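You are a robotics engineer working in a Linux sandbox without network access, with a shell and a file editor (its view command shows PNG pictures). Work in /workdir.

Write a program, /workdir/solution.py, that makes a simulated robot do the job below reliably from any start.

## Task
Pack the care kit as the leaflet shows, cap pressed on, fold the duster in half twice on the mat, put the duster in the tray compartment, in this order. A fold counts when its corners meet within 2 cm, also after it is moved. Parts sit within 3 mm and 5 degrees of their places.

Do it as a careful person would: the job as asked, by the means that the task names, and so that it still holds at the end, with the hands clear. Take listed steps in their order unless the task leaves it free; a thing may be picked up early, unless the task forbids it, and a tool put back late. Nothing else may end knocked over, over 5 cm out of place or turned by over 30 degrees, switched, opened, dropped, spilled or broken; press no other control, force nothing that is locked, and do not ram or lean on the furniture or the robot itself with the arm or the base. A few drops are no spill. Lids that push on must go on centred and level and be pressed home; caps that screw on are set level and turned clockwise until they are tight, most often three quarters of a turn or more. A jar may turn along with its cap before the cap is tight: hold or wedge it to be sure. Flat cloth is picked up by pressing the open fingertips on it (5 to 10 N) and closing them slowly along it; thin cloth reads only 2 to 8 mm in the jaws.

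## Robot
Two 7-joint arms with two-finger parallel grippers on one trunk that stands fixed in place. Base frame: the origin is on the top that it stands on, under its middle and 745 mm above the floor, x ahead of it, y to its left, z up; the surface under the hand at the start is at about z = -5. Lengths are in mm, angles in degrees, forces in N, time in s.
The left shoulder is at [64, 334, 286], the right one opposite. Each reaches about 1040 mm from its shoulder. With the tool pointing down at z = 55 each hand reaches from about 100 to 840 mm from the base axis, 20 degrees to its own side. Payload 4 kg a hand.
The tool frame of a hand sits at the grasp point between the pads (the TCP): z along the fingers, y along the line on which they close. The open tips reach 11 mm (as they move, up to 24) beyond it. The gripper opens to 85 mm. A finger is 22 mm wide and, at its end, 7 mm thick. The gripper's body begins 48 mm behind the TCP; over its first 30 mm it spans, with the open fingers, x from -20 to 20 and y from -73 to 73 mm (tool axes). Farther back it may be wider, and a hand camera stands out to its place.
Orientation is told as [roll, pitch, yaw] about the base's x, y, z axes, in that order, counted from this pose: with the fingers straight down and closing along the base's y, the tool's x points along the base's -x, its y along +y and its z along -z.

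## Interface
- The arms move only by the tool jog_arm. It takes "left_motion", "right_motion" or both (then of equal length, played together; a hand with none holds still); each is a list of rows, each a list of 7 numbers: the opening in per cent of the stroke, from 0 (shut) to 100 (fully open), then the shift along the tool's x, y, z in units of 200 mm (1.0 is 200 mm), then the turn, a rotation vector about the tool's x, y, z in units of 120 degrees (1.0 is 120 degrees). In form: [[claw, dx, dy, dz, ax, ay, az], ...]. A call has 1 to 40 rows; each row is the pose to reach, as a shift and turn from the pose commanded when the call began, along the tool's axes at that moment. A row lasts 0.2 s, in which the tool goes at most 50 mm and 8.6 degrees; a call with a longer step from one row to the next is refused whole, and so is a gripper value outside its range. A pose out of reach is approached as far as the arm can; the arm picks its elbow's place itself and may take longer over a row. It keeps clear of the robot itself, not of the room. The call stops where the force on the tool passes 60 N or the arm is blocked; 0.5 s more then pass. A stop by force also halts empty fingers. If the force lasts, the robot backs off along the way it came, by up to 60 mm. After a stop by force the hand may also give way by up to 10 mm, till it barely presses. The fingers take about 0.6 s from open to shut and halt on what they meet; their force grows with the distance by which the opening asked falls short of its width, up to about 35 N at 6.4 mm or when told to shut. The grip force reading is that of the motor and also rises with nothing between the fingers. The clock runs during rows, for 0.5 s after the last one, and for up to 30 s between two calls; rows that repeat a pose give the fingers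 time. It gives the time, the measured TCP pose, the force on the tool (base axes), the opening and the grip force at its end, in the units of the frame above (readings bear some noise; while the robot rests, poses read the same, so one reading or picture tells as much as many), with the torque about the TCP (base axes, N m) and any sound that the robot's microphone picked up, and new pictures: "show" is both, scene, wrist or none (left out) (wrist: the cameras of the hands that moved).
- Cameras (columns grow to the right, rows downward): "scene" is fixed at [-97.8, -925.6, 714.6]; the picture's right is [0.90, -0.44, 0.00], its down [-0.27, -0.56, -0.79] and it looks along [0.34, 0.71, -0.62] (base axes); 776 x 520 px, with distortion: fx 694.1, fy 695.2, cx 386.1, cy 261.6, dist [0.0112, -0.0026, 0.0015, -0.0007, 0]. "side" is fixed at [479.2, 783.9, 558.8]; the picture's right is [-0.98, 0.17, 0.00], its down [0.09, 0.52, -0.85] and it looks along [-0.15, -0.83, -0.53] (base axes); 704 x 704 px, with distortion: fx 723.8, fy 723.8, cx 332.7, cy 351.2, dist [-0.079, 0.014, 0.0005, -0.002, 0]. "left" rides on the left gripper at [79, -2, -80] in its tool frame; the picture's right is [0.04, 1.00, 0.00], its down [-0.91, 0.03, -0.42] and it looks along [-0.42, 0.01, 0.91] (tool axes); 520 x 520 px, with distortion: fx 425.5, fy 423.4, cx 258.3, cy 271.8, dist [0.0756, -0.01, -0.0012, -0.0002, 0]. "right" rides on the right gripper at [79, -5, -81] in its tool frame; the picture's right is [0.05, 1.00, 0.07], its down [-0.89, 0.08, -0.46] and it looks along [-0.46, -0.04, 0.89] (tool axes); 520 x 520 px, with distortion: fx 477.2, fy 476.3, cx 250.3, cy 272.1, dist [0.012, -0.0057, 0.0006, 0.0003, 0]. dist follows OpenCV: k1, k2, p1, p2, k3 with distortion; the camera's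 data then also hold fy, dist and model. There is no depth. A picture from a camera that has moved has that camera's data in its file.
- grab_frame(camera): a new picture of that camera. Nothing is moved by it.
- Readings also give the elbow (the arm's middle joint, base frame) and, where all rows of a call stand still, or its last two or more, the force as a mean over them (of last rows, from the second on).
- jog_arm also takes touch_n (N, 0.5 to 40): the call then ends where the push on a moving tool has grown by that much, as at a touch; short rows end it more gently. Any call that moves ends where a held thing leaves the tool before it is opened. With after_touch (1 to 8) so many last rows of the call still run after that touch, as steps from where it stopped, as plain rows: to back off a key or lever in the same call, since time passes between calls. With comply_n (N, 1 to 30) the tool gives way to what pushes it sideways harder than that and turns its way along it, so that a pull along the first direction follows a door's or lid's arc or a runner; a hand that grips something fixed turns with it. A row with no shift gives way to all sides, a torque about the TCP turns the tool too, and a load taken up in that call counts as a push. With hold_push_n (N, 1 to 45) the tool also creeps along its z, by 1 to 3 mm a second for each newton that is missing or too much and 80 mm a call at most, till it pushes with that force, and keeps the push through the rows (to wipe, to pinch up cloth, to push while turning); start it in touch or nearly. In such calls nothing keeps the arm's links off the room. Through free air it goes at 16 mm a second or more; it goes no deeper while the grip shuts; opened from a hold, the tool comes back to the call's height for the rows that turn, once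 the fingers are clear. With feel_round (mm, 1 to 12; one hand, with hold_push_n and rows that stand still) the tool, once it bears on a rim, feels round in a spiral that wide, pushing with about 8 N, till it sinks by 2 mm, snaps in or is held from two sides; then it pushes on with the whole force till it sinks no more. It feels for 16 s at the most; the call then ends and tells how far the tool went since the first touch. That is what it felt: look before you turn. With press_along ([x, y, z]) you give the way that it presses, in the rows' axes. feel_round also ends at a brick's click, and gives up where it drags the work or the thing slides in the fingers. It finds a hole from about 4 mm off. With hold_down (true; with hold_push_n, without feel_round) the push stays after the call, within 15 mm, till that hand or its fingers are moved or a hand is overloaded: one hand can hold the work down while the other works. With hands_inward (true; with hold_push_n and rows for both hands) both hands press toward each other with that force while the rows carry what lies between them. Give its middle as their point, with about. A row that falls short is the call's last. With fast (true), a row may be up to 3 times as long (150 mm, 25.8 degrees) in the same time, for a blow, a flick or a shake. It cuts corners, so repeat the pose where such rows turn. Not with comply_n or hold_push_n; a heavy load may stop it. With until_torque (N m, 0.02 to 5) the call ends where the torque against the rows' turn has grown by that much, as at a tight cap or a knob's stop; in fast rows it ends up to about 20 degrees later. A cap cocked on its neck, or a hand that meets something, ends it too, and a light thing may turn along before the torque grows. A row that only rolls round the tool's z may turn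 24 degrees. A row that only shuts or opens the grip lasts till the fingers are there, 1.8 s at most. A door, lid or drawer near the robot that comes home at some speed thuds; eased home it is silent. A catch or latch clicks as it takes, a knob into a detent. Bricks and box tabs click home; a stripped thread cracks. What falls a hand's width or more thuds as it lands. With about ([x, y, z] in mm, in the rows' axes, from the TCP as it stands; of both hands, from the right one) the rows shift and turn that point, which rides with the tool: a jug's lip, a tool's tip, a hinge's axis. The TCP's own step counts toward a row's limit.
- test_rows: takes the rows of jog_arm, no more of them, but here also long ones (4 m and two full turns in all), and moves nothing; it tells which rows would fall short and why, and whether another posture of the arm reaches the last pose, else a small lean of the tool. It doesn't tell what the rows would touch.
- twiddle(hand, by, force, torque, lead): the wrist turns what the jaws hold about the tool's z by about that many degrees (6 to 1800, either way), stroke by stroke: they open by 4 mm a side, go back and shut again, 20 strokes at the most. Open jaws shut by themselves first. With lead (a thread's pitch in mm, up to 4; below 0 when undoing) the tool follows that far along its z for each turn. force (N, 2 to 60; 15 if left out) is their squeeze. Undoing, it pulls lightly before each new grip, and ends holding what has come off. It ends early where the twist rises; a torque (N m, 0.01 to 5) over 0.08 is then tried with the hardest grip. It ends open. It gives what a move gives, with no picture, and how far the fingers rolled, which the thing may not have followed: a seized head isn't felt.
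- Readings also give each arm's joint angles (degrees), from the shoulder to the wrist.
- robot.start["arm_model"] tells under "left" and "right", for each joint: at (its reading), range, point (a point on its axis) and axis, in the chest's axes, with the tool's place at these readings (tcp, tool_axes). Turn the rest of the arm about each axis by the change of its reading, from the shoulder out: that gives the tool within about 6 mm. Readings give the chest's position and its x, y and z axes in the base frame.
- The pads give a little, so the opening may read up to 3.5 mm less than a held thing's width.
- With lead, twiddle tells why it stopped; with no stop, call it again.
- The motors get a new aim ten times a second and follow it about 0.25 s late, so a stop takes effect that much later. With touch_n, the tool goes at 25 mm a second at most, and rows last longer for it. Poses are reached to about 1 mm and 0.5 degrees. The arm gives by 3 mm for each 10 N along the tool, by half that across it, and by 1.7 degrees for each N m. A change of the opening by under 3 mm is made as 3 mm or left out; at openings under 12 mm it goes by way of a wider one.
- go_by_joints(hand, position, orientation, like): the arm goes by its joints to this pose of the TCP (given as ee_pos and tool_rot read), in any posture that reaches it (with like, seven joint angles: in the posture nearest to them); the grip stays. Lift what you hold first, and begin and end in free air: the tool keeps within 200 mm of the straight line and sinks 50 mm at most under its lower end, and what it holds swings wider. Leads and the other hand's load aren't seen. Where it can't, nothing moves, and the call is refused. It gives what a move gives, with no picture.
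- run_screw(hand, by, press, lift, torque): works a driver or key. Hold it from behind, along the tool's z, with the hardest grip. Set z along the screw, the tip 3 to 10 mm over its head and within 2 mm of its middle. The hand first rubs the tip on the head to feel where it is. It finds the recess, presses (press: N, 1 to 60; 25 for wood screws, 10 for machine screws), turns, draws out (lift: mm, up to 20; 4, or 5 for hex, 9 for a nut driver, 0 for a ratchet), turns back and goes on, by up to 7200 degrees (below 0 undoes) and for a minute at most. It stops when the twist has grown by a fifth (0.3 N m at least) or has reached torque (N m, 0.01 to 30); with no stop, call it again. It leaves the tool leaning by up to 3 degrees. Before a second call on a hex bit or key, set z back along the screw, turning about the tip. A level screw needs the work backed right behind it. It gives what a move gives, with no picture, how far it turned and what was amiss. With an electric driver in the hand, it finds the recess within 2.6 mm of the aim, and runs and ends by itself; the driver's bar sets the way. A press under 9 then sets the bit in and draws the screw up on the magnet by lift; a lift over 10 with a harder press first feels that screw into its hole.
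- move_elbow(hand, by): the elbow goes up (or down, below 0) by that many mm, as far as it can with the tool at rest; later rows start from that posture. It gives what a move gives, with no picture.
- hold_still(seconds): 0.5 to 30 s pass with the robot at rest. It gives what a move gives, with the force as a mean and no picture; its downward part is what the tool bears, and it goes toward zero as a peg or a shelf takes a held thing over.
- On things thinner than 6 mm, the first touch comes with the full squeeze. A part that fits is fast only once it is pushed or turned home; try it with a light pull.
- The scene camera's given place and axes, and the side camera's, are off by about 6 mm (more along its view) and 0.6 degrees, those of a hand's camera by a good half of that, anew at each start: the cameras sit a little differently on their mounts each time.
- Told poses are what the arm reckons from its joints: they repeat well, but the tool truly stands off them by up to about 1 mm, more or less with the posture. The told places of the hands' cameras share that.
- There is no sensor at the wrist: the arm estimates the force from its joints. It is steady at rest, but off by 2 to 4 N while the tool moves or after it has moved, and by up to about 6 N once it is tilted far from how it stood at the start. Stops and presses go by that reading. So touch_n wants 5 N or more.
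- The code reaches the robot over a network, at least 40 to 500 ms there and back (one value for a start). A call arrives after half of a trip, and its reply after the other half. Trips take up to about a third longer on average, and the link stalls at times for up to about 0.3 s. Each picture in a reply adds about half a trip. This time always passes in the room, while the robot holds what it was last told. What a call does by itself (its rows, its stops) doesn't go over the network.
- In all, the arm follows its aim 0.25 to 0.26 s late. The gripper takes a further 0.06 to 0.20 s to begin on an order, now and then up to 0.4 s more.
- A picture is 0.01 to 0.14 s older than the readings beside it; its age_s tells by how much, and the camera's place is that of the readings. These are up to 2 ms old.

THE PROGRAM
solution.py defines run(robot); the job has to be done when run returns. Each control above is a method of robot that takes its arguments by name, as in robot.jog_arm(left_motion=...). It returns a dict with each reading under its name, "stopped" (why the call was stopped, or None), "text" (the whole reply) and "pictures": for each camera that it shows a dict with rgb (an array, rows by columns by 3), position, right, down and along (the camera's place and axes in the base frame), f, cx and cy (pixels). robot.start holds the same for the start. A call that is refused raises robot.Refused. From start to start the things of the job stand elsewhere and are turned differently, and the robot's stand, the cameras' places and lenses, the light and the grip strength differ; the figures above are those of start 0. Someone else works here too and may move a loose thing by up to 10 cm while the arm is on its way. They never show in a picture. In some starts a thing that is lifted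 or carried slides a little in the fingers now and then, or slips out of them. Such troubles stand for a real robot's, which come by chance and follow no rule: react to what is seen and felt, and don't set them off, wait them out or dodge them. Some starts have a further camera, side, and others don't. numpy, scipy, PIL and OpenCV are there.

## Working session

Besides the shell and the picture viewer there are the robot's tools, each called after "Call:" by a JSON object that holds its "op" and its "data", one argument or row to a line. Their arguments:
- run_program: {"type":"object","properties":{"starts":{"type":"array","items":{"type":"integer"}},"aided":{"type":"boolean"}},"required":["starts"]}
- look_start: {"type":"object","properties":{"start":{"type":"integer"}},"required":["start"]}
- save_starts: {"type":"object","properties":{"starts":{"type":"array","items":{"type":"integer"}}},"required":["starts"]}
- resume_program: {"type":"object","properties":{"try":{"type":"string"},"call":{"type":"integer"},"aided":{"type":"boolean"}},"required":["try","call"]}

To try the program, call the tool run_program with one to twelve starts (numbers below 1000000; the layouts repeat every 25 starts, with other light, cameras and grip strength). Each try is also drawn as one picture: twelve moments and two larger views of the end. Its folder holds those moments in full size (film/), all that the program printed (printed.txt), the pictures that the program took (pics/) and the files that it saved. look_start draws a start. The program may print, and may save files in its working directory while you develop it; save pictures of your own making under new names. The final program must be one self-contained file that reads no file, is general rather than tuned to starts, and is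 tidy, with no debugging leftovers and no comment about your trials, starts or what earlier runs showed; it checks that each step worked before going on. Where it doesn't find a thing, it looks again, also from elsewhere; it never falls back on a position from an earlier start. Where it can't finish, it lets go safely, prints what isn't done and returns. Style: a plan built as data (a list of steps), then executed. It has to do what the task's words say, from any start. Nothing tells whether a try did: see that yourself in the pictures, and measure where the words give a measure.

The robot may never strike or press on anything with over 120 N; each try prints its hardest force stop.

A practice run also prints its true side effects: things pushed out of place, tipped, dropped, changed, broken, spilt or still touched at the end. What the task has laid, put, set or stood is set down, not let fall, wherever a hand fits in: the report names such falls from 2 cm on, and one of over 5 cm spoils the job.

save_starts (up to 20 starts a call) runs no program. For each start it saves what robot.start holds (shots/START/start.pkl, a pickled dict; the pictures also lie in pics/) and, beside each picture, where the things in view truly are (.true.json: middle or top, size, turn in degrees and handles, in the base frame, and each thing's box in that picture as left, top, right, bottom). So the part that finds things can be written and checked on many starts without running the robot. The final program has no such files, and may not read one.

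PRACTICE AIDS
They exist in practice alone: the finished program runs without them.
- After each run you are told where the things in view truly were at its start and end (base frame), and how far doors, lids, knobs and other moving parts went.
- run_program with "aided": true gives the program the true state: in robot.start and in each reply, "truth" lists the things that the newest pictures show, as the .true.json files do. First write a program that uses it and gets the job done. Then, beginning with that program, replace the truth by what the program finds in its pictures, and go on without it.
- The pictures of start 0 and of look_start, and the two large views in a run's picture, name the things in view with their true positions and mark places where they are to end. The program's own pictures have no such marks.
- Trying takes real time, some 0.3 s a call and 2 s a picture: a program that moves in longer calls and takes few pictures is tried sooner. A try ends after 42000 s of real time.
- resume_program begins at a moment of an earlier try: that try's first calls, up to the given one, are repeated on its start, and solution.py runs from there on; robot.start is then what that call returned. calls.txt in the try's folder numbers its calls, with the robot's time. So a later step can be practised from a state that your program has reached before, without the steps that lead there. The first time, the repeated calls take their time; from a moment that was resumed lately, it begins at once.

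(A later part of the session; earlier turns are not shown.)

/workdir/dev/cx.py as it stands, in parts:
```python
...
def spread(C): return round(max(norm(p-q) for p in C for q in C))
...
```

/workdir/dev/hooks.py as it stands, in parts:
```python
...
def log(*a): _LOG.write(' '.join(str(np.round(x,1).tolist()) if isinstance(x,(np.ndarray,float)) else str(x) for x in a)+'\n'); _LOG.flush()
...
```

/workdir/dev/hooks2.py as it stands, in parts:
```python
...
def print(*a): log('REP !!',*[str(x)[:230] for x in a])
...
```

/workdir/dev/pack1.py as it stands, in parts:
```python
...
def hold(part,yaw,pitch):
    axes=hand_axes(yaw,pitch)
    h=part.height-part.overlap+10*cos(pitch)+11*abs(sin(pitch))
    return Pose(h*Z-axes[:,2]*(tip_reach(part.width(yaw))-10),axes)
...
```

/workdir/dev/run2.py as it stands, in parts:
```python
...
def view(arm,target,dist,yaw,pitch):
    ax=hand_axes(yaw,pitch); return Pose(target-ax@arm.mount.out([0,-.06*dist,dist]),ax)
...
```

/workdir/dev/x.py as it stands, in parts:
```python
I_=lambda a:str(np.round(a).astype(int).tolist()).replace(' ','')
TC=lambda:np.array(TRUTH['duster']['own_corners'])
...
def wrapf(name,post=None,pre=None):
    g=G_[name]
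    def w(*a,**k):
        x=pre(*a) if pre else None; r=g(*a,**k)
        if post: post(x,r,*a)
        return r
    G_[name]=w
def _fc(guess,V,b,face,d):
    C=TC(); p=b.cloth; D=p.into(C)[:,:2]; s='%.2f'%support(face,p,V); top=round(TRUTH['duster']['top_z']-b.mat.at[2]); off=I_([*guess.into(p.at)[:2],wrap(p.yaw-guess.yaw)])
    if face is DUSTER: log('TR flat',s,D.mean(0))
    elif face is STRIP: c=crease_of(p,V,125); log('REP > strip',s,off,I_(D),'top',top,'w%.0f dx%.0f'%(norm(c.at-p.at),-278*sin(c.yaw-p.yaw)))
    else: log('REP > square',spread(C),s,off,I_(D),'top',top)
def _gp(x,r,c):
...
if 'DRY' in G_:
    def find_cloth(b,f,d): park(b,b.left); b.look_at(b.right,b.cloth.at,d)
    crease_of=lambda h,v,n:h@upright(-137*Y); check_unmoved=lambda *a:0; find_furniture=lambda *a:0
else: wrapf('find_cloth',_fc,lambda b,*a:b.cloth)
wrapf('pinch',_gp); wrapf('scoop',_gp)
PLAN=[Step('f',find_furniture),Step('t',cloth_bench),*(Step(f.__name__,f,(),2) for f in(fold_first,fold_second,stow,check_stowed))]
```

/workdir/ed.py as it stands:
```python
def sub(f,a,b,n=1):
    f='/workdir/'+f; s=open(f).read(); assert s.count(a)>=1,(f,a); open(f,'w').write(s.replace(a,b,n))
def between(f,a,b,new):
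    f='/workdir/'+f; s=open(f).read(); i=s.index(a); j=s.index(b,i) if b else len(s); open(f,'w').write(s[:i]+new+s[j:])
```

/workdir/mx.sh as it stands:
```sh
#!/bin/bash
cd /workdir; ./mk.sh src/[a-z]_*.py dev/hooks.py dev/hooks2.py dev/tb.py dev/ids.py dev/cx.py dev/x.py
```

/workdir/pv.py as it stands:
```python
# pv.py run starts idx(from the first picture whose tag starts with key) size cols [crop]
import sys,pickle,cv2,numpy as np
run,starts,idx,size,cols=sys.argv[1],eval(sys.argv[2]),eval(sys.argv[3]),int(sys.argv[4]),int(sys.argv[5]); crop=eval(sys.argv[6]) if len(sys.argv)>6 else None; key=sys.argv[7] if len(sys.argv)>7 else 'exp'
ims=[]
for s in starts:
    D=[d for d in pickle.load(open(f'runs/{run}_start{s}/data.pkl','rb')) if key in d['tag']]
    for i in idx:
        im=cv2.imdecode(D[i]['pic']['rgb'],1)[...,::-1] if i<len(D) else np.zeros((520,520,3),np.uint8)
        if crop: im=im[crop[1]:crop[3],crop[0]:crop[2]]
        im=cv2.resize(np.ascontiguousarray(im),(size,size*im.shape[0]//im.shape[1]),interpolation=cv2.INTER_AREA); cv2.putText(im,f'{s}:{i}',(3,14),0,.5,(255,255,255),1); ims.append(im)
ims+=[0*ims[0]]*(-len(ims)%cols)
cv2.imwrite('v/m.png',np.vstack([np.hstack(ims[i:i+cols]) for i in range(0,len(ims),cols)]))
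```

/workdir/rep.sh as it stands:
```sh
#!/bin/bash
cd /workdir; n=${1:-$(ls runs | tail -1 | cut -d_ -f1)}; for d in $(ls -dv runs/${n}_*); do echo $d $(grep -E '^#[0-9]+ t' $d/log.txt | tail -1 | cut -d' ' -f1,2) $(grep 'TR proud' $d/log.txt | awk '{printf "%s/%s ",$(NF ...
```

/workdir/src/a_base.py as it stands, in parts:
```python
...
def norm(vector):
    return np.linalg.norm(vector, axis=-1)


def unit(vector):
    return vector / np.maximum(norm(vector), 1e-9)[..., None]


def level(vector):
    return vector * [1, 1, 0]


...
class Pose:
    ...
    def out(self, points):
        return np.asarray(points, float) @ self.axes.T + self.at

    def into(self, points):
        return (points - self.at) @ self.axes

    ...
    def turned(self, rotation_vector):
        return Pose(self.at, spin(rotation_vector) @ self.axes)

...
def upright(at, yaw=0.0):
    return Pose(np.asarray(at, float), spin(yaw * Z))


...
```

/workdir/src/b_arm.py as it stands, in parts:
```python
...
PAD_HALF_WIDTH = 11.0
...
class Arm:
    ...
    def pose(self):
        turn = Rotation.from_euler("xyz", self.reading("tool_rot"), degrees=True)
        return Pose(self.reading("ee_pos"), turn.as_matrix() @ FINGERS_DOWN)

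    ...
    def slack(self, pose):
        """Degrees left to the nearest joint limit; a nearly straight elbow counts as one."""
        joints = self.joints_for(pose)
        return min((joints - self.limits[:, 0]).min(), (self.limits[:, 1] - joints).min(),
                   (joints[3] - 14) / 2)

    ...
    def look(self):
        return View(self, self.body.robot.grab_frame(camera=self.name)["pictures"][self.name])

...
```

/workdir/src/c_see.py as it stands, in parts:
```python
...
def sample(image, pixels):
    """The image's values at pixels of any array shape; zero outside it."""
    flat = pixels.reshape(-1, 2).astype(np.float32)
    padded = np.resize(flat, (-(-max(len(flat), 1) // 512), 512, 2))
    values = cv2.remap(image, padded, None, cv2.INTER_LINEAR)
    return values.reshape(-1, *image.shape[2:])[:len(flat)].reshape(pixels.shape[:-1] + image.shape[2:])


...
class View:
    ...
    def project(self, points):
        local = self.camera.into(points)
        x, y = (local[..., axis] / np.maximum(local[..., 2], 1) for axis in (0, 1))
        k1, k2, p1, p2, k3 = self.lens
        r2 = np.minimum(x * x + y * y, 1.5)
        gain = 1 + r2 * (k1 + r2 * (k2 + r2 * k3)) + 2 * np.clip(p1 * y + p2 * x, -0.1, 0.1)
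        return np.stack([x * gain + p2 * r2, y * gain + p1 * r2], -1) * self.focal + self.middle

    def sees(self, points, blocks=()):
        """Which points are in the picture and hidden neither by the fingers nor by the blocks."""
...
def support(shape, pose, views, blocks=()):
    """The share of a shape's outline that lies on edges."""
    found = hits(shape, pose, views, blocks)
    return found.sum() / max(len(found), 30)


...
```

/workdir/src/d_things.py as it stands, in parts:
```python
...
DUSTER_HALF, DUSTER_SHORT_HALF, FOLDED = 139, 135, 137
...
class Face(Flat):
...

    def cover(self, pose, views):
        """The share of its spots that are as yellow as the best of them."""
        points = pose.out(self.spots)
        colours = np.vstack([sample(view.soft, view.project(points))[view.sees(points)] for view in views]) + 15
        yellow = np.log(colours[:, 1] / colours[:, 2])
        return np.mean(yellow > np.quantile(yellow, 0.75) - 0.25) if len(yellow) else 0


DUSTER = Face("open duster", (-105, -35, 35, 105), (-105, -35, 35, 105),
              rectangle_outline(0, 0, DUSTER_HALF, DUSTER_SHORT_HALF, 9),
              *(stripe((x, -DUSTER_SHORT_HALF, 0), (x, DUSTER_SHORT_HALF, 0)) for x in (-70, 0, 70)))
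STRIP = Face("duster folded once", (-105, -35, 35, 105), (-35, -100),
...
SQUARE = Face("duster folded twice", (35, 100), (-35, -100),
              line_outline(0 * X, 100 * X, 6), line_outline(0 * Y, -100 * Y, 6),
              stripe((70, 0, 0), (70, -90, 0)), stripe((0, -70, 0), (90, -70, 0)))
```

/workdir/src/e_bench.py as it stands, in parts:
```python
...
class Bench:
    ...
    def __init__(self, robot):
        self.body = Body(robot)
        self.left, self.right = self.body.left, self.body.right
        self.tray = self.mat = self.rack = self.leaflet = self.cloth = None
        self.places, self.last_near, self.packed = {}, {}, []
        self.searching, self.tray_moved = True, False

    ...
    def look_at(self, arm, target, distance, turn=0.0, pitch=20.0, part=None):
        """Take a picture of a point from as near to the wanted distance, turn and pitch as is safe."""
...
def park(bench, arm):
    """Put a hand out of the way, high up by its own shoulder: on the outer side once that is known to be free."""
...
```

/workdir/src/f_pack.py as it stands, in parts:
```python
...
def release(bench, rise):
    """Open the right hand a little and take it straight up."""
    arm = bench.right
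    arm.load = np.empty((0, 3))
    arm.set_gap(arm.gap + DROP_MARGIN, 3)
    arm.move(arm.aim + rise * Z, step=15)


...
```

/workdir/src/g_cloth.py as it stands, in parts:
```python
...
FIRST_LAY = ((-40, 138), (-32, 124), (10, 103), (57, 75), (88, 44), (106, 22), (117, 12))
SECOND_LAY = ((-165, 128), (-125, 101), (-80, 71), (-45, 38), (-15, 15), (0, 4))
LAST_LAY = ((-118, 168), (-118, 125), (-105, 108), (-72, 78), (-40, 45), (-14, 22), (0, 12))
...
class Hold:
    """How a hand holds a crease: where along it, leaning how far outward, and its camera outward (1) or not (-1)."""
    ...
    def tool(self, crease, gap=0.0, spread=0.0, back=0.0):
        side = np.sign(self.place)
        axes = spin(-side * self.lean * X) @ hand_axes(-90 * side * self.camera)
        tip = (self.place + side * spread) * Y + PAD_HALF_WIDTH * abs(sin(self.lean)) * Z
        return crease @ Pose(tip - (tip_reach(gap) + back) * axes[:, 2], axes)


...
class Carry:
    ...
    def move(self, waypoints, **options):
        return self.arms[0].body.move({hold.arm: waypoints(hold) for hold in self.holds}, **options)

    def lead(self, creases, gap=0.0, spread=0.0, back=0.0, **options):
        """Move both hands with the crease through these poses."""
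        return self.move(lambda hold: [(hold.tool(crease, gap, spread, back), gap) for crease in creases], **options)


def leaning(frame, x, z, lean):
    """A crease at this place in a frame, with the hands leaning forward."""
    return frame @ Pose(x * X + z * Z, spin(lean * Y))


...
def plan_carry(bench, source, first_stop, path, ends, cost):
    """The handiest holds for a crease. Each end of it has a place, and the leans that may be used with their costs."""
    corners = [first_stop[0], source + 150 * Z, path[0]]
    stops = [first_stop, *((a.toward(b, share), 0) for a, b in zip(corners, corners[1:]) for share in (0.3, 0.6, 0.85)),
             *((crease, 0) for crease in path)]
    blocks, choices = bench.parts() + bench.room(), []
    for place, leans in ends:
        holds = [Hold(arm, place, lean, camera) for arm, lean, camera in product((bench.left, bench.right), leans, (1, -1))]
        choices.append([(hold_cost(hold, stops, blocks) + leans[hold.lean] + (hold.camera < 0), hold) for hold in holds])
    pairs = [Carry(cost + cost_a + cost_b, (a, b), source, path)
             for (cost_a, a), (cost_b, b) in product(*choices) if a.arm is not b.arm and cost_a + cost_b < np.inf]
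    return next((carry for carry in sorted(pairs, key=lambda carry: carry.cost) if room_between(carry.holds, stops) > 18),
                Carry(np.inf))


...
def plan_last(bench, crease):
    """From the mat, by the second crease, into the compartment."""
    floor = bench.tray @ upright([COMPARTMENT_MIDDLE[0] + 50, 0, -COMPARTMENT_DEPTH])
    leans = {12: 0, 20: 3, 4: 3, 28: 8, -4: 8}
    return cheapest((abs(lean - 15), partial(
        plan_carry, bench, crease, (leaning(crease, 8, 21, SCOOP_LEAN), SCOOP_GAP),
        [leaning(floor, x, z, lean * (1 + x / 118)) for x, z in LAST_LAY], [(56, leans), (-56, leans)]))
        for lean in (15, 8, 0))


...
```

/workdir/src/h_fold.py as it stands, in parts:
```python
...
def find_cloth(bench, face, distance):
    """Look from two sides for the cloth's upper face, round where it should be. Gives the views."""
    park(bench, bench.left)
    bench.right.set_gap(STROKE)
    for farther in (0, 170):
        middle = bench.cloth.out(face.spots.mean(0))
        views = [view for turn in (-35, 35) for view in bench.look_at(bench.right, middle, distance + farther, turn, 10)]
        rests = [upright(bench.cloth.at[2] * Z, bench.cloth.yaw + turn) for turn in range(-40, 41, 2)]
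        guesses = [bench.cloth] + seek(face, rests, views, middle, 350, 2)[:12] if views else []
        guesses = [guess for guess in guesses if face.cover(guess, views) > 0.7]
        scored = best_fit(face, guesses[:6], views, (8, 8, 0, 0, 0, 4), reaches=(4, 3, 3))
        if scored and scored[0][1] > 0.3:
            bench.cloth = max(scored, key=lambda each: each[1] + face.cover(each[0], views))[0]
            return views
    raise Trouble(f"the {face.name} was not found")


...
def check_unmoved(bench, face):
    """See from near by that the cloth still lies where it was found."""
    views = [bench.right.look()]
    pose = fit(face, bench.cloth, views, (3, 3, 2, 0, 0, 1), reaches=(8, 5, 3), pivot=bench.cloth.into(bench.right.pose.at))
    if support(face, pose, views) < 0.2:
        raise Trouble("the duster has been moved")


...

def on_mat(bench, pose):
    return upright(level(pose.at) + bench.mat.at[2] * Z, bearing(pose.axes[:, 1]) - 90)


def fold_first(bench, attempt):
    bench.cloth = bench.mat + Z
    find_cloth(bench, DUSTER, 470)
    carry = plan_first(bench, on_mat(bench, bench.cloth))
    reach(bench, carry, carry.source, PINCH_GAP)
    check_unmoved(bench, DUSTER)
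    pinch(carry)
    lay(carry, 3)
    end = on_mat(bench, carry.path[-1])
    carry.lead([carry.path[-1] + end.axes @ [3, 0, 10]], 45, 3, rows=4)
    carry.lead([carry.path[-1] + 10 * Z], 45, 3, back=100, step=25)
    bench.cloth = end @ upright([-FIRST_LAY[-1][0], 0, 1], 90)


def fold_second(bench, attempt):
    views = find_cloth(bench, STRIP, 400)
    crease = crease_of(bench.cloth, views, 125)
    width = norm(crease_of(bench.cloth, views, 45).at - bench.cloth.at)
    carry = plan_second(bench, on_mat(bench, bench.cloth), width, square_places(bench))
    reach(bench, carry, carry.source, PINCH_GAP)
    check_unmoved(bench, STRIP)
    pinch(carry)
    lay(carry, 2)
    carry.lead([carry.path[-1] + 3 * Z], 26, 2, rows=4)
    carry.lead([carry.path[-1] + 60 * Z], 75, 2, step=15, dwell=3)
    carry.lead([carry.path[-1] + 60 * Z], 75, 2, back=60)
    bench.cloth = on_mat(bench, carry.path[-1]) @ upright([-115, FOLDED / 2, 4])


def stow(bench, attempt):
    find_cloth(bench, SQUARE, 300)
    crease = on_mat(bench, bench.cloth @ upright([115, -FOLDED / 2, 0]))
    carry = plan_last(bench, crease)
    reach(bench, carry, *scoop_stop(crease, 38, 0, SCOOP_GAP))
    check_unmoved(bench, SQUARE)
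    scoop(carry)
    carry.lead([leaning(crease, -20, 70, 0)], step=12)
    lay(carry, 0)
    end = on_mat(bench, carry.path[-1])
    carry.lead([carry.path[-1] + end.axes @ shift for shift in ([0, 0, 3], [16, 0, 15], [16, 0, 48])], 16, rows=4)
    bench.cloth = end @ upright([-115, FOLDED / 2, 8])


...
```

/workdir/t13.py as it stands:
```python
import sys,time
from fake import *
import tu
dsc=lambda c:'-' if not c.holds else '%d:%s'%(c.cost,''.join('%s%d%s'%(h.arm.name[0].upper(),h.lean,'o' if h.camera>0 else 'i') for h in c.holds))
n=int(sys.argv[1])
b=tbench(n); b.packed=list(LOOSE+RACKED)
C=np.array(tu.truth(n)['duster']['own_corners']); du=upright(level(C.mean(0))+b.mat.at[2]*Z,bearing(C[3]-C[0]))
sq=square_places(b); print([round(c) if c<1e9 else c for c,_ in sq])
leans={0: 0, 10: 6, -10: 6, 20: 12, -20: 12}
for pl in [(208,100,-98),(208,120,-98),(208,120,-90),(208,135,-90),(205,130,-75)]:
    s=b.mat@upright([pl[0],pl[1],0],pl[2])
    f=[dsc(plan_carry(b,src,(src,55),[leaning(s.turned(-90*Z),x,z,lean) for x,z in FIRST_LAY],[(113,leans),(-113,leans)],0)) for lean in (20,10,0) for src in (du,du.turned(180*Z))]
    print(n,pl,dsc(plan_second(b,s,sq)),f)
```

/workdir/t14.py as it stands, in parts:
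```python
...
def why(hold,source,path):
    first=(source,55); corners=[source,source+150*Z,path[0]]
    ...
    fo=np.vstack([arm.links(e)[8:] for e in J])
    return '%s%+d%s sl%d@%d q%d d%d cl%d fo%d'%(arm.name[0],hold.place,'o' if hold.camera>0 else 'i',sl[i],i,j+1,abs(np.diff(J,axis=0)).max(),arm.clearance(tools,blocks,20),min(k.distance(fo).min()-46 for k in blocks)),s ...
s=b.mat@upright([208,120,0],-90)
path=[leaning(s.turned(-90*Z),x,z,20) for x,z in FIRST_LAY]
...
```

Call:
{"op": "run_program", "data": {
  "starts": [1,3,6,21,18,23,9,11],
  "aided": true
}}

```text
start 1: the program ran to its end; ended at 319 s after 111 calls; force stops 0; side effects: none; picture: runs/041_start1/film.png
truly, at the start (base frame, mm): small wax tin middle [361.0, -411.0, 13.0], turned 154.0 degrees; cork block middle [204.0, -286.0, 16.0], turned -180.0 degrees; oil bottle middle [379.0, -287.0, 41.0], turned -136.0 degrees; wax brush middle [241.0, -361.0, 48.0], turned -92.0 degrees; beech wax stick middle [391.0, -367.0, 33.0], turned -92.0 degrees; walnut wax stick middle [341.0, -365.0, 33.0], turned -92.0 degrees; white wax stick middle [291.0, -363.0, 33.0], turned -92.0 degrees; bottle cap middle [134.0, -371.0, 8.0], turned -102.0 degrees; duster middle [373.0, 199.0, 3.0], its own corners [[229.0, 327.0, 3.0], [240.0, 57.0, 3.0], [518.0, 69.0, 3.0], [506.0, 340.0, 3.0]], 99% lying open; mat top [386.0, 184.0, 2.0], turned -92.0 degrees; tray compartment top [447.0, -146.0, 5.0], turned -93.0 degrees; leaflet middle [667.0, -22.0, 132.0], turned -92.0 degrees; wooden tray middle [377.0, -143.0, 14.0], turned -93.0 degrees
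truly, at the end (base frame, mm): small wax tin middle [361.0, -411.0, 13.0], turned 154.0 degrees; cork block middle [204.0, -286.0, 16.0], turned -180.0 degrees; oil bottle middle [379.0, -287.0, 41.0], turned -136.0 degrees; wax brush middle [241.0, -361.0, 48.0], turned -92.0 degrees; beech wax stick middle [391.0, -367.0, 33.0], turned -92.0 degrees; walnut wax stick middle [341.0, -365.0, 33.0], turned -92.0 degrees; white wax stick middle [291.0, -363.0, 33.0], turned -92.0 degrees; bottle cap middle [134.0, -371.0, 8.0], turned -102.0 degrees; duster middle [438.0, -122.0, 16.0], its own corners [[439.0, -54.0, 6.0], [386.0, -52.0, 7.0], [385.0, -51.0, 6.0], [407.0, -69.0, 6.0]], 24% lying open; mat top [386.0, 184.0, 2.0], turned -92.0 degrees; tray compartment top [447.0, -146.0, 5.0], turned -93.0 degrees; wooden tray middle [377.0, -143.0, 14.0], turned -93.0 degrees; leaflet middle [667.0, -22.0, 132.0], turned -92.0 degrees

start 3: the program ran to its end; ended at 308 s after 111 calls; force stops 0; side effects: none; picture: runs/041_start3/film.png
truly, at the start (base frame, mm): small wax tin middle [231.0, -447.0, 11.0], turned 121.0 degrees; cork block middle [536.0, -396.0, 14.0], turned 16.0 degrees; oil bottle middle [305.0, -275.0, 39.0], turned -171.0 degrees; wax brush middle [423.0, -360.0, 46.0], turned -83.0 degrees; beech wax stick middle [274.0, -377.0, 31.0], turned -83.0 degrees; walnut wax stick middle [373.0, -366.0, 31.0], turned -83.0 degrees; white wax stick middle [323.0, -371.0, 31.0], turned -83.0 degrees; bottle cap middle [156.0, -240.0, 6.0], turned 165.0 degrees; duster middle [333.0, 204.0, 1.0], its own corners [[160.0, 289.0, 1.0], [243.0, 32.0, 1.0], [507.0, 117.0, 1.0], [424.0, 375.0, 1.0]], 99% lying open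; mat top [334.0, 184.0, 0.0], turned -83.0 degrees; tray compartment top [448.0, -114.0, 3.0], turned -80.0 degrees; leaflet middle [649.0, 14.0, 130.0], turned -83.0 degrees; wooden tray middle [379.0, -126.0, 12.0], turned -80.0 degrees
truly, at the end (base frame, mm): small wax tin middle [231.0, -447.0, 11.0], turned 121.0 degrees; cork block middle [536.0, -396.0, 14.0], turned 16.0 degrees; oil bottle middle [305.0, -275.0, 39.0], turned -171.0 degrees; wax brush middle [423.0, -360.0, 46.0], turned -83.0 degrees; beech wax stick middle [274.0, -377.0, 31.0], turned -83.0 degrees; walnut wax stick middle [373.0, -366.0, 31.0], turned -83.0 degrees; white wax stick middle [323.0, -371.0, 31.0], turned -83.0 degrees; bottle cap middle [156.0, -240.0, 6.0], turned 165.0 degrees; duster middle [452.0, -125.0, 16.0], its own corners [[389.0, -40.0, 4.0], [372.0, -50.0, 4.0], [385.0, -151.0, 6.0], [391.0, -153.0, 4.0]], 27% lying open; mat top [334.0, 184.0, 0.0], turned -83.0 degrees; tray compartment top [448.0, -114.0, 3.0], turned -80.0 degrees; wooden tray middle [379.0, -126.0, 12.0], turned -80.0 degrees; leaflet middle [649.0, 14.0, 130.0], turned -83.0 degrees

start 6: the program ran to its end; ended at 290 s after 111 calls; force stops 0; side effects: none; picture: runs/041_start6/film.png
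truly, at the start (base frame, mm): small wax tin middle [123.0, -623.0, 7.0], turned -41.0 degrees; cork block middle [447.0, -633.0, 10.0], turned -60.0 degrees; oil bottle middle [256.0, -679.0, 35.0], turned -60.0 degrees; wax brush middle [383.0, -582.0, 42.0], turned -92.0 degrees; beech wax stick middle [233.0, -578.0, 27.0], turned -92.0 degrees; walnut wax stick middle [333.0, -581.0, 27.0], turned -92.0 degrees; white wax stick middle [283.0, -579.0, 27.0], turned -92.0 degrees; bottle cap middle [562.0, -585.0, 2.0], turned 167.0 degrees; duster middle [356.0, -42.0, -2.0], its own corners [[204.0, 78.0, -3.0], [231.0, -191.0, -3.0], [507.0, -164.0, -3.0], [481.0, 106.0, -3.0]], 99% lying open; mat top [375.0, -32.0, -4.0], turned -92.0 degrees; tray compartment top [432.0, -381.0, -1.0], turned -93.0 degrees; leaflet middle [662.0, -246.0, 126.0], turned -92.0 degrees; wooden tray middle [362.0, -378.0, 8.0], turned -93.0 degrees
truly, at the end (base frame, mm): small wax tin middle [123.0, -623.0, 7.0], turned -41.0 degrees; cork block middle [447.0, -633.0, 10.0], turned -60.0 degrees; oil bottle middle [256.0, -679.0, 35.0], turned -60.0 degrees; wax brush middle [383.0, -582.0, 42.0], turned -92.0 degrees; beech wax stick middle [233.0, -578.0, 27.0], turned -92.0 degrees; walnut wax stick middle [333.0, -581.0, 27.0], turned -92.0 degrees; white wax stick middle [283.0, -579.0, 27.0], turned -92.0 degrees; bottle cap middle [562.0, -585.0, 2.0], turned 167.0 degrees; duster middle [436.0, -383.0, 7.0], its own corners [[375.0, -313.0, 0.0], [367.0, -339.0, 7.0], [368.0, -333.0, 3.0], [370.0, -313.0, 0.0]], 25% lying open; mat top [375.0, -32.0, -4.0], turned -92.0 degrees; tray compartment top [432.0, -381.0, -1.0], turned -93.0 degrees; wooden tray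 middle [362.0, -378.0, 8.0], turned -93.0 degrees; leaflet middle [662.0, -246.0, 126.0], turned -92.0 degrees

start 21: the program ran to its end; ended at 349 s after 116 calls; force stops 0; side effects: none; picture: runs/041_start21/film.png
truly, at the start (base frame, mm): small wax tin middle [402.0, -576.0, 9.0], turned -110.0 degrees; cork block middle [722.0, -370.0, 12.0], turned -97.0 degrees; oil bottle middle [710.0, -221.0, 37.0], turned -122.0 degrees; wax brush middle [594.0, -456.0, 44.0], turned -45.0 degrees; beech wax stick middle [664.0, -385.0, 29.0], turned -45.0 degrees; walnut wax stick middle [629.0, -420.0, 29.0], turned -45.0 degrees; white wax stick middle [559.0, -492.0, 29.0], turned -45.0 degrees; bottle cap middle [683.0, -489.0, 3.0], turned -124.0 degrees; duster middle [285.0, -27.0, -1.0], its own corners [[93.0, -50.0, -2.0], [303.0, -220.0, -2.0], [478.0, -5.0, -2.0], [267.0, 166.0, -2.0]], 100% lying open; mat top [254.0, -17.0, -2.0], turned -45.0 degrees; tray compartment top [520.0, -190.0, 1.0], turned -45.0 degrees; leaflet middle [599.0, 54.0, 128.0], turned -44.0 degrees; wooden tray middle [470.0, -239.0, 10.0], turned -45.0 degrees
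truly, at the end (base frame, mm): small wax tin middle [402.0, -576.0, 9.0], turned -110.0 degrees; cork block middle [722.0, -370.0, 12.0], turned -97.0 degrees; oil bottle middle [710.0, -221.0, 37.0], turned -122.0 degrees; wax brush middle [594.0, -456.0, 44.0], turned -45.0 degrees; beech wax stick middle [664.0, -385.0, 29.0], turned -45.0 degrees; walnut wax stick middle [629.0, -420.0, 29.0], turned -45.0 degrees; white wax stick middle [559.0, -492.0, 29.0], turned -45.0 degrees; bottle cap middle [683.0, -489.0, 3.0], turned -124.0 degrees; duster middle [320.0, -52.0, 4.0], its own corners [[246.0, 25.0, -2.0], [247.0, -23.0, -2.0], [299.0, 11.0, -2.0], [249.0, 25.0, -1.0]], 28% lying open; mat top [254.0, -17.0, -2.0], turned -45.0 degrees; tray compartment top [516.0, -202.0, 1.0], turned -46.0 degrees; wooden tray middle [466.0, -251.0, 10.0], turned -46.0 degrees; leaflet middle [599.0, 54.0, 128.0], turned -44.0 degrees

start 18: the program ran to its end; ended at 274 s after 111 calls; force stops 0; side effects: none; picture: runs/041_start18/film.png
truly, at the start (base frame, mm): small wax tin middle [519.0, -257.0, 7.0], turned -101.0 degrees; cork block middle [213.0, -293.0, 10.0], turned 66.0 degrees; oil bottle middle [359.0, -273.0, 35.0], turned 131.0 degrees; wax brush middle [185.0, -344.0, 42.0], turned -88.0 degrees; beech wax stick middle [335.0, -340.0, 27.0], turned -88.0 degrees; walnut wax stick middle [235.0, -343.0, 27.0], turned -88.0 degrees; white wax stick middle [285.0, -341.0, 27.0], turned -88.0 degrees; bottle cap middle [392.0, -395.0, 2.0], turned 71.0 degrees; duster middle [309.0, 195.0, -3.0], its own corners [[151.0, 307.0, -3.0], [192.0, 40.0, -3.0], [466.0, 82.0, -3.0], [425.0, 350.0, -3.0]], 99% lying open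; mat top [294.0, 209.0, -4.0], turned -88.0 degrees; tray compartment top [376.0, -118.0, -1.0], turned -95.0 degrees; leaflet middle [594.0, 13.0, 126.0], turned -88.0 degrees; wooden tray middle [306.0, -113.0, 8.0], turned -95.0 degrees
truly, at the end (base frame, mm): small wax tin middle [519.0, -257.0, 7.0], turned -101.0 degrees; cork block middle [213.0, -293.0, 10.0], turned 66.0 degrees; oil bottle middle [359.0, -273.0, 35.0], turned 131.0 degrees; wax brush middle [185.0, -344.0, 42.0], turned -88.0 degrees; beech wax stick middle [335.0, -340.0, 27.0], turned -88.0 degrees; walnut wax stick middle [235.0, -343.0, 27.0], turned -88.0 degrees; white wax stick middle [285.0, -341.0, 27.0], turned -88.0 degrees; bottle cap middle [392.0, -395.0, 2.0], turned 71.0 degrees; duster middle [394.0, -145.0, 10.0], its own corners [[354.0, -59.0, 0.0], [357.0, -48.0, 0.0], [317.0, -84.0, 0.0], [329.0, -203.0, 0.0]], 28% lying open; mat top [294.0, 209.0, -4.0], turned -88.0 degrees; tray compartment top [376.0, -118.0, -1.0], turned -95.0 degrees; wooden tray middle [306.0, -113.0, 8.0], turned -95.0 degrees; leaflet middle [594.0, 13.0, 126.0], turned -88.0 degrees

start 23: the program ran to its end; ended at 295 s after 111 calls; force stops 0; side effects: none; picture: runs/041_start23/film.png
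truly, at the start (base frame, mm): small wax tin middle [323.0, -269.0, 5.0], turned -74.0 degrees; cork block middle [478.0, -354.0, 8.0], turned -57.0 degrees; oil bottle middle [193.0, -392.0, 33.0], turned -46.0 degrees; wax brush middle [233.0, -327.0, 40.0], turned -94.0 degrees; beech wax stick middle [283.0, -330.0, 25.0], turned -94.0 degrees; walnut wax stick middle [184.0, -324.0, 25.0], turned -94.0 degrees; white wax stick middle [333.0, -334.0, 25.0], turned -94.0 degrees; bottle cap middle [95.0, -235.0, -1.0], turned -36.0 degrees; duster middle [355.0, 242.0, -5.0], its own corners [[211.0, 371.0, -6.0], [221.0, 101.0, -6.0], [499.0, 111.0, -6.0], [488.0, 382.0, -6.0]], 99% lying open; mat top [343.0, 217.0, -6.0], turned -94.0 degrees; tray compartment top [394.0, -112.0, -3.0], turned -88.0 degrees; leaflet middle [623.0, -6.0, 123.0], turned -94.0 degrees; wooden tray middle [324.0, -115.0, 6.0], turned -88.0 degrees
truly, at the end (base frame, mm): small wax tin middle [323.0, -269.0, 5.0], turned -74.0 degrees; cork block middle [478.0, -354.0, 8.0], turned -57.0 degrees; oil bottle middle [193.0, -392.0, 33.0], turned -46.0 degrees; wax brush middle [233.0, -327.0, 40.0], turned -94.0 degrees; beech wax stick middle [283.0, -330.0, 25.0], turned -94.0 degrees; walnut wax stick middle [184.0, -324.0, 25.0], turned -94.0 degrees; white wax stick middle [333.0, -334.0, 25.0], turned -94.0 degrees; bottle cap middle [95.0, -235.0, -1.0], turned -36.0 degrees; duster middle [390.0, -108.0, 2.0], its own corners [[327.0, -46.0, -3.0], [319.0, -46.0, 0.0], [318.0, -47.0, -1.0], [323.0, -52.0, -2.0]], 26% lying open; mat top [343.0, 217.0, -6.0], turned -94.0 degrees; tray compartment top [394.0, -112.0, -3.0], turned -88.0 degrees; wooden tray middle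 [324.0, -115.0, 6.0], turned -88.0 degrees; leaflet middle [623.0, -6.0, 123.0], turned -94.0 degrees

start 9: the program ran to its end; ended at 312 s after 106 calls; force stops 0; side effects: none; picture: runs/041_start9/film.png
truly, at the start (base frame, mm): small wax tin middle [484.0, -245.0, 5.0], turned 139.0 degrees; cork block middle [506.0, -357.0, 8.0], turned 81.0 degrees; oil bottle middle [183.0, -347.0, 33.0], turned -44.0 degrees; wax brush middle [437.0, -322.0, 40.0], turned -83.0 degrees; beech wax stick middle [337.0, -334.0, 25.0], turned -83.0 degrees; walnut wax stick middle [288.0, -340.0, 25.0], turned -83.0 degrees; white wax stick middle [387.0, -328.0, 25.0], turned -83.0 degrees; bottle cap middle [122.0, -196.0, 0.0], turned -53.0 degrees; duster middle [348.0, 238.0, -5.0], its own corners [[173.0, 320.0, -5.0], [261.0, 65.0, -5.0], [524.0, 155.0, -5.0], [435.0, 411.0, -5.0]], 99% lying open; mat top [347.0, 221.0, -6.0], turned -83.0 degrees; tray compartment top [458.0, -97.0, -3.0], turned -78.0 degrees; leaflet middle [663.0, 52.0, 124.0], turned -83.0 degrees; wooden tray middle [389.0, -112.0, 6.0], turned -78.0 degrees
truly, at the end (base frame, mm): small wax tin middle [484.0, -245.0, 5.0], turned 139.0 degrees; cork block middle [506.0, -357.0, 8.0], turned 81.0 degrees; oil bottle middle [183.0, -347.0, 33.0], turned -44.0 degrees; wax brush middle [437.0, -322.0, 40.0], turned -83.0 degrees; beech wax stick middle [337.0, -334.0, 25.0], turned -83.0 degrees; walnut wax stick middle [288.0, -340.0, 25.0], turned -83.0 degrees; white wax stick middle [387.0, -328.0, 25.0], turned -83.0 degrees; bottle cap middle [122.0, -196.0, 0.0], turned -53.0 degrees; duster middle [346.0, 228.0, 3.0], its own corners [[318.0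, 316.0, -5.0], [316.0, 314.0, -5.0], [284.0, 295.0, -4.0], [311.0, 268.0, -5.0]], 28% lying open; mat top [347.0, 221.0, -6.0], turned -83.0 degrees; tray compartment top [458.0, -97.0, -3.0], turned -78.0 degrees; leaflet middle [663.0, 52.0, 124.0], turned -83.0 degrees; wooden tray middle [389.0, -112.0, 6.0], turned -78.0 degrees

start 11: the program ran to its end; ended at 256 s after 111 calls; force stops 0; side effects: none; picture: runs/041_start11/film.png
truly, at the start (base frame, mm): small wax tin middle [157.0, -412.0, 13.0], turned -25.0 degrees; cork block middle [260.0, -516.0, 16.0], turned -180.0 degrees; oil bottle middle [401.0, -535.0, 41.0], turned -59.0 degrees; wax brush middle [425.0, -431.0, 48.0], turned -86.0 degrees; beech wax stick middle [375.0, -435.0, 33.0], turned -86.0 degrees; walnut wax stick middle [276.0, -442.0, 33.0], turned -86.0 degrees; white wax stick middle [325.0, -439.0, 33.0], turned -86.0 degrees; bottle cap middle [596.0, -407.0, 7.0], turned 150.0 degrees; duster middle [351.0, 134.0, 3.0], its own corners [[195.0, 248.0, 2.0], [233.0, -20.0, 2.0], [508.0, 19.0, 2.0], [470.0, 287.0, 2.0]], 99% lying open; mat top [358.0, 116.0, 2.0], turned -86.0 degrees; tray compartment top [445.0, -186.0, 5.0], turned -86.0 degrees; wooden tray middle [375.0, -191.0, 14.0], turned -86.0 degrees; leaflet middle [666.0, -66.0, 131.0], turned -86.0 degrees
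truly, at the end (base frame, mm): small wax tin middle [157.0, -412.0, 13.0], turned -25.0 degrees; cork block middle [260.0, -516.0, 16.0], turned -180.0 degrees; oil bottle middle [401.0, -535.0, 41.0], turned -59.0 degrees; wax brush middle [425.0, -431.0, 48.0], turned -86.0 degrees; beech wax stick middle [375.0, -435.0, 33.0], turned -86.0 degrees; walnut wax stick middle [276.0, -442.0, 33.0], turned -86.0 degrees; white wax stick middle [325.0, -439.0, 33.0], turned -86.0 degrees; bottle cap middle [596.0, -407.0, 7.0], turned 150.0 degrees; duster middle [444.0, -178.0, 14.0], its own corners [[394.0, -126.0, 5.0], [370.0, -121.0, 8.0], [373.0, -106.0, 5.0], [395.0, -129.0, 6.0]], 27% lying open; mat top [358.0, 116.0, 2.0], turned -86.0 degrees; tray compartment top [445.0, -186.0, 5.0], turned -86.0 degrees; wooden tray middle [375.0, -191.0, 14.0], turned -86.0 degrees; leaflet middle [666.0, -66.0, 131.0], turned -86.0 degrees
```

```bash
cd /workdir && ./rep.sh
```

```text
runs/041_start1 #110 t318.4
> grip 15:L0iR0i 1.9 1.9
> strip 0.62 [-2,5,0] [[143,-4],[-135,-2],[-138,-2],[140,-4]] top 5 w138 dx-0
> grip 7:L20oR20o 6.0 2.4
> square 19 0.62 [-3,3,-5] [[7,-18],[5,1],[2,-2],[3,-14]] top 24
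> grip 7:L12oR12o 4.0 0.0
> square 54 0.41 [7,-180,0] [[47,203],[-6,202],[-7,203],[16,186]] top 34
runs/041_start3 #110 t307.6
> grip 22:L-10oR0i 2.0 2.0
> strip 0.61 [0,6,1] [[142,-5],[-138,-1],[-128,-1],[119,-57]] top 18 w139 dx9
> grip 13:L20oR20i 2.0 5.9
> square 101 0.40 [-5,11,-3] [[13,11],[3,0],[-32,-80],[23,-78]] top 31
> grip 10:L12oR12o 2.0 2.3
> square 113 0.44 [-95,24,2] [[114,-13],[96,-19],[89,-121],[94,-124]] top 61
runs/041_start6 #110 t290.0
> grip 15:L0oR0i 2.0 2.0
> strip 0.69 [0,5,0] [[138,-2],[-140,-1],[-142,-2],[136,-3]] top 6 w138 dx-0
> grip 14:L20oR20o 3.7 2.0
> square 13 0.72 [-8,3,-2] [[10,-3],[-1,-5],[-2,-1],[1,-3]] top 29
> grip 14:L28oR12o 3.1 2.0
> square 28 0.49 [-4,-29,11] [[12,25],[1,0],[3,6],[7,25]] top 35
runs/041_start9 #105 t311.6
> grip 24:L-10oR0i 2.0 2.0
> strip 0.65 [2,3,0] [[140,-5],[-137,-1],[-134,-1],[119,-38]] top 23 w138 dx3
> grip 11:L20oR20i 2.0 2.4
> square 49 0.40 [-9,-9,2] [[3,-1],[2,-3],[-21,-33],[14,-48]] top 27
!! stow: the duster has been moved
> square 49 0.38 [0,-1,1] [[3,0],[2,-3],[-21,-32],[14,-47]] top 27
!! stow: the duster has been moved
!! Not done: stow; check_stowed
runs/041_start11 #110 t256.4
> grip 1:L0oR0i 2.0 2.0
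> strip 0.64 [-1,5,0] [[141,-3],[-138,0],[-140,-1],[138,-3]] top 11 w138 dx2
> grip 0:L20oR20o 4.4 2.4
> square 14 0.68 [0,13,-7] [[7,-13],[2,-1],[0,0],[1,-14]] top 23
> grip 0:L12oR12o 3.6 1.2
> square 32 0.31 [-103,39,0] [[122,-45],[99,-38],[103,-23],[123,-48]] top 33
runs/041_start18 #110 t273.4
> grip 51:L-10iR0i 2.0 2.0
> strip 0.60 [2,3,-1] [[142,0],[-137,-1],[-133,-1],[145,-28]] top 24 w138 dx-2
> grip 13:L20oR20i 2.3 2.0
> square 121 0.49 [-4,-11,5] [[3,-1],[4,0],[-15,-20],[-30,-116]] top 33
> grip 7:L12oR12o 3.2 9.9
> square 158 0.44 [-176,37,0] [[215,-48],[217,-37],[180,-76],[202,-194]] top 46
runs/041_start21 #115 t349.0
> grip 69:R10oL-20i 1.9 2.6
> strip 0.60 [-8,-7,5] [[-138,0],[141,-7],[139,-4],[-139,-6]] top 12 w138 dx9
> grip 15:L20oR12i 2.6 1.6
> square 62 0.51 [72,-251,44] [[132,242],[99,208],[160,195],[134,240]] top 31
> grip 2:L12iR12o 0.0 0.0
> square 62 0.45 [-30,7,0] [[51,269],[18,234],[79,222],[53,267]] top 31
runs/041_start23 #110 t295.0
> grip 25:L-10oR0i 2.0 2.0
> strip 0.65 [6,-4,-3] [[142,-6],[-137,-1],[-139,-3],[136,-9]] top 25 w137 dx-7
> grip 12:L20oR20o 3.5 2.3
> square 10 0.58 [-9,1,0] [[6,-6],[3,-1],[1,-1],[5,-10]] top 22
> grip 7:L12oR12o 6.2 2.7
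> square 9 0.61 [-6,1,0] [[8,-1],[0,-1],[-1,-2],[4,-7]] top 24
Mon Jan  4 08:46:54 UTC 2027
```

```bash
cd /workdir && python3 - <<'E'
s=open('t14.py').read()
s=s[:s.index('s=b.mat@upright([208')]+'''s=b.mat@upright([35,223,0],0)
for lean in (20,30):
    path=[leaning(s.turned(-90*Z),x,z,lean) for x,z in FIRST_LAY]
    print(n,lean,[why(Hold(a,p,0,c),du,path)[0] for a,p in((b.left,113),) for c in(1,-1)],[round(b.left.slack(Hold(b.left,113,0,1).tool(*q))) for q in why(Hold(b.left,113,0,1),du,path)[1]])
'''
open('t14.py','w').write(s)
E
for n in 3 23 18; do python3 t14.py $n; done; python3 pv.py 041 '(3,9,18,23)' '(3,5)' 250 4 None fold
```

```text
3 20 ['l+113o sl0@0 q4 d35 cl32 fo118', 'l+113i sl0@0 q4 d35 cl51 fo118'] [0, 2, 6, 10, 26, 35, 38, 36, 35, 35, 36, 36, 37, 38]
3 30 ['l+113o sl0@0 q4 d30 cl21 fo118', 'l+113i sl0@0 q4 d30 cl41 fo118'] [0, 2, 6, 10, 28, 38, 39, 36, 35, 36, 38, 40, 42, 43]
23 20 ['l+113o sl9@0 q4 d26 cl34 fo138', 'l+113i sl5@7 q7 d26 cl52 fo138'] [9, 11, 14, 17, 34, 44, 43, 43, 42, 40, 39, 39, 39, 39]
23 30 ['l+113o sl9@0 q4 d21 cl19 fo126', 'l+113i sl9@0 q4 d21 cl42 fo126'] [9, 11, 14, 17, 36, 43, 43, 41, 40, 39, 40, 40, 41, 42]
18 20 ['l+113o sl-1@0 q4 d33 cl32 fo111', 'l+113i sl-1@0 q4 d33 cl51 fo111'] [-1, 1, 5, 8, 23, 32, 33, 31, 30, 29, 29, 29, 29, 30]
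18 30 ['l+113o sl-1@0 q4 d28 cl21 fo111', 'l+113i sl-1@0 q4 d28 cl42 fo111'] [-1, 1, 5, 8, 25, 33, 33, 30, 29, 29, 30, 32, 33, 33]
```

View /workdir/v/m.png

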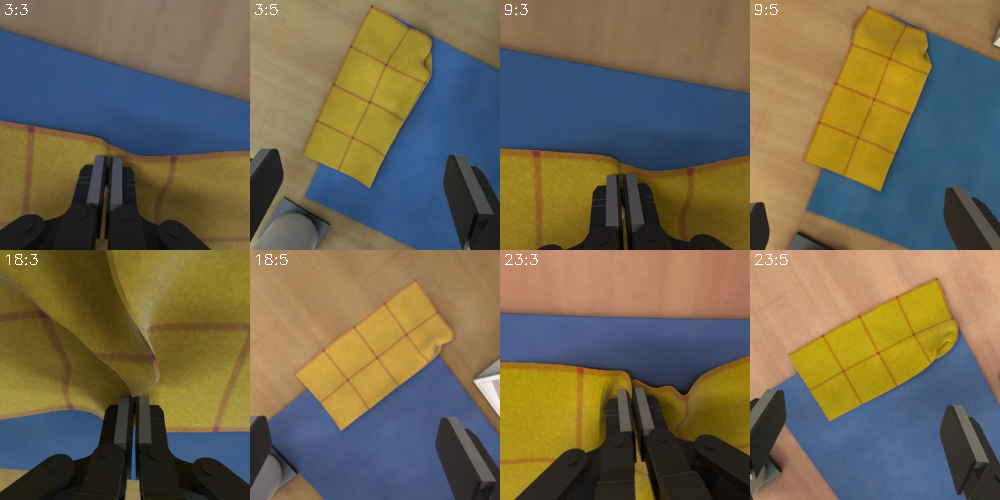

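```bash
cd /workdir && python3 - <<'E'
from ed import *
f='src/g_cloth.py'
sub(f,"holds = [Hold(arm, place, lean, camera) for arm, lean, camera in product((bench.left, bench.right), leans, (1, -1))]",
"holds = [Hold(arm, place + np.sign(place) * (lean < 0) * 2 * PAD_HALF_WIDTH, lean, camera)\n                 for arm, lean, camera in product((bench.left, bench.right), leans, (1, -1))]")
sub(f,'''"""The handiest holds for a crease. Each end of it has a place, and the leans that may be used with their costs."""''',
'''"""The handiest holds for a crease. Each end of it has a place, and the leans that may be used with their costs.

    A hand that leans inward presses with its fingers' inner corners, so it stands farther out.
    """''')
sub(f,"SECOND_LAY = ((-165, 128), (-125, 101), (-80, 71), (-45, 38), (-15, 15), (0, 4))","SECOND_LAY = ((-168, 140), (-160, 125), (-125, 102), (-80, 72), (-45, 39), (-15, 16), (0, 6))")
f='src/d_things.py'
between(f,'    def cover(self','\n\nDUSTER = Face','''    def yellowness(self, pose, views):
        """The log of green over blue at each spot that shows."""
        points = pose.out(self.spots)
        colours = np.vstack([sample(view.soft, view.project(points))[view.sees(points)] for view in views]) + 15
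        return np.log(colours[:, 1] / colours[:, 2])

    def cover(self, pose, views, tone=None):
        """The share of its spots that are as yellow as the tone or, without one, as the best of them."""
        yellow = self.yellowness(pose, views)
        return np.mean(yellow > (tone or np.quantile(yellow, 0.75)) - 0.3) if len(yellow) else 0
''')
sub('src/e_bench.py',"self.cloth = None","self.cloth = self.cloth_tone = None")
f='src/h_fold.py'
sub(f,"if face.cover(guess, views) > 0.7]","\n                   if norm(guess.at - bench.cloth.at) < 160 and face.cover(guess, views, bench.cloth_tone) > 0.65]")
sub(f,"guesses \n","guesses\n")
sub(f,'''    find_cloth(bench, DUSTER, 470)
''','''    views = find_cloth(bench, DUSTER, 470)
    bench.cloth_tone = np.median(DUSTER.yellowness(bench.cloth, views))
''')
sub(f,"if support(face, pose, views) < 0.2:","if support(face, pose, views) < (0.05 if face is SQUARE else 0.2):")
sub(f,'''def on_mat(''','''def release(carry, spread):
    """Open by the forward fingers alone, since the others bear on the cloth, and rise."""
    end = carry.path[-1]
    carry.move(lambda hold: [(hold.tool(end + gap / 2 * unit(level(end.axes[:, 0])) + rise * Z, gap, spread, back), gap)
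                             for gap, rise, back in ((14, 3, 0), (20, 12, 0), (20, 50, 0))], rows=4)


def on_mat(''')
sub(f,'''    carry.lead([carry.path[-1] + 3 * Z], 26, 2, rows=4)
    carry.lead([carry.path[-1] + 60 * Z], 75, 2, step=15, dwell=3)
    carry.lead([carry.path[-1] + 60 * Z], 75, 2, back=60)
''','''    release(carry, 2)
    carry.lead([carry.path[-1] + 60 * Z], 20, 2, back=60)
''')
sub(f,'''    carry.lead([carry.path[-1] + end.axes @ shift for shift in ([0, 0, 3], [16, 0, 15], [16, 0, 48])], 16, rows=4)
''','''    release(carry, 0)
''')
sub(f,'''    find_cloth(bench, SQUARE, 300)
    crease = on_mat(bench, bench.cloth @ upright([115, -FOLDED / 2, 0]))
''','''    laid = bench.cloth
    find_cloth(bench, SQUARE, 300)
    if norm(bench.cloth.out(SQUARE.spots) - laid.out(SQUARE.spots)).max() > 22:
        laid = bench.cloth
    crease = on_mat(bench, laid @ upright([119, -FOLDED / 2, 0]))
''')
s=open(f).read().replace('[-115, FOLDED','[-119, FOLDED'); open(f,'w').write(s)
sub('dev/x.py',"wrapf('pinch',_gp)",'''def _rl(c,sp):
    for h in c.holds: h.arm.look()
    e=on_mat(B_,c.path[-1])@upright([-119,68.5,0]); log('REP > held',spread(TC()),I_(e.into(TC())[:,:2]))
wrapf('release',None,_rl); wrapf('pinch',_gp)''')
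sub('dev/x.py',"spread(C),s,off,I_(D)","spread(C),s,off,I_(guess.into(C)[:,:2])")
E
./mx.sh; python3 dry.py '(3,9,18,23,21)'
```

```text
3 slack 11.8 []  File "solution.py", line 1670, in fold_first
    bench.cloth_tone = np.median(DUSTER.yellowness(bench.cloth, views))
                                 ~~~~~~~~~~~~~~~~~^^^^^^^^^^^^^^^^^^^^
  File "solution.py", line 785, in yellowness
    colours = np.vstack([sample(view.soft, view.project(points))[view.sees(points)] for view in views]) + 15
                                                                                                ^^^^^
TypeError: 'NoneType' object is not iterable

REP END

9 slack 11.8 []  File "solution.py", line 1670, in fold_first
    bench.cloth_tone = np.median(DUSTER.yellowness(bench.cloth, views))
                                 ~~~~~~~~~~~~~~~~~^^^^^^^^^^^^^^^^^^^^
  File "solution.py", line 785, in yellowness
    colours = np.vstack([sample(view.soft, view.project(points))[view.sees(points)] for view in views]) + 15
                                                                                                ^^^^^
TypeError: 'NoneType' object is not iterable

REP END

18 slack 11.8 []  File "solution.py", line 1670, in fold_first
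    bench.cloth_tone = np.median(DUSTER.yellowness(bench.cloth, views))
                                 ~~~~~~~~~~~~~~~~~^^^^^^^^^^^^^^^^^^^^
  File "solution.py", line 785, in yellowness
    colours = np.vstack([sample(view.soft, view.project(points))[view.sees(points)] for view in views]) + 15
                                                                                                ^^^^^
TypeError: 'NoneType' object is not iterable

REP END

23 slack 11.8 []  File "solution.py", line 1670, in fold_first
    bench.cloth_tone = np.median(DUSTER.yellowness(bench.cloth, views))
                                 ~~~~~~~~~~~~~~~~~^^^^^^^^^^^^^^^^^^^^
  File "solution.py", line 785, in yellowness
    colours = np.vstack([sample(view.soft, view.project(points))[view.sees(points)] for view in views]) + 15
                                                                                                ^^^^^
TypeError: 'NoneType' object is not iterable

REP END

21 slack 11.8 []  File "solution.py", line 1670, in fold_first
    bench.cloth_tone = np.median(DUSTER.yellowness(bench.cloth, views))
                                 ~~~~~~~~~~~~~~~~~^^^^^^^^^^^^^^^^^^^^
  File "solution.py", line 785, in yellowness
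    colours = np.vstack([sample(view.soft, view.project(points))[view.sees(points)] for view in views]) + 15
                                                                                                ^^^^^
TypeError: 'NoneType' object is not iterable

REP END
```

```bash
cd /workdir && python3 - <<'E'
from ed import *
sub('dev/x.py',"park(b,b.left); b.look_at(b.right,b.cloth.at,d)","park(b,b.left); return b.look_at(b.right,b.cloth.at,d)")
sub('src/g_cloth.py',"28: 8, -4: 8}","28: 8, 0: 8}")
E
./mx.sh; python3 dry.py '(3,9,18,23,21)' 2>/dev/null | cut -c1-200
```

```text
3 slack 5.1 [] 
9 slack 7.1 [] 
18 slack 2.2 [] 
23 slack 5.0 [] 
21 slack 2.1 [] 
```

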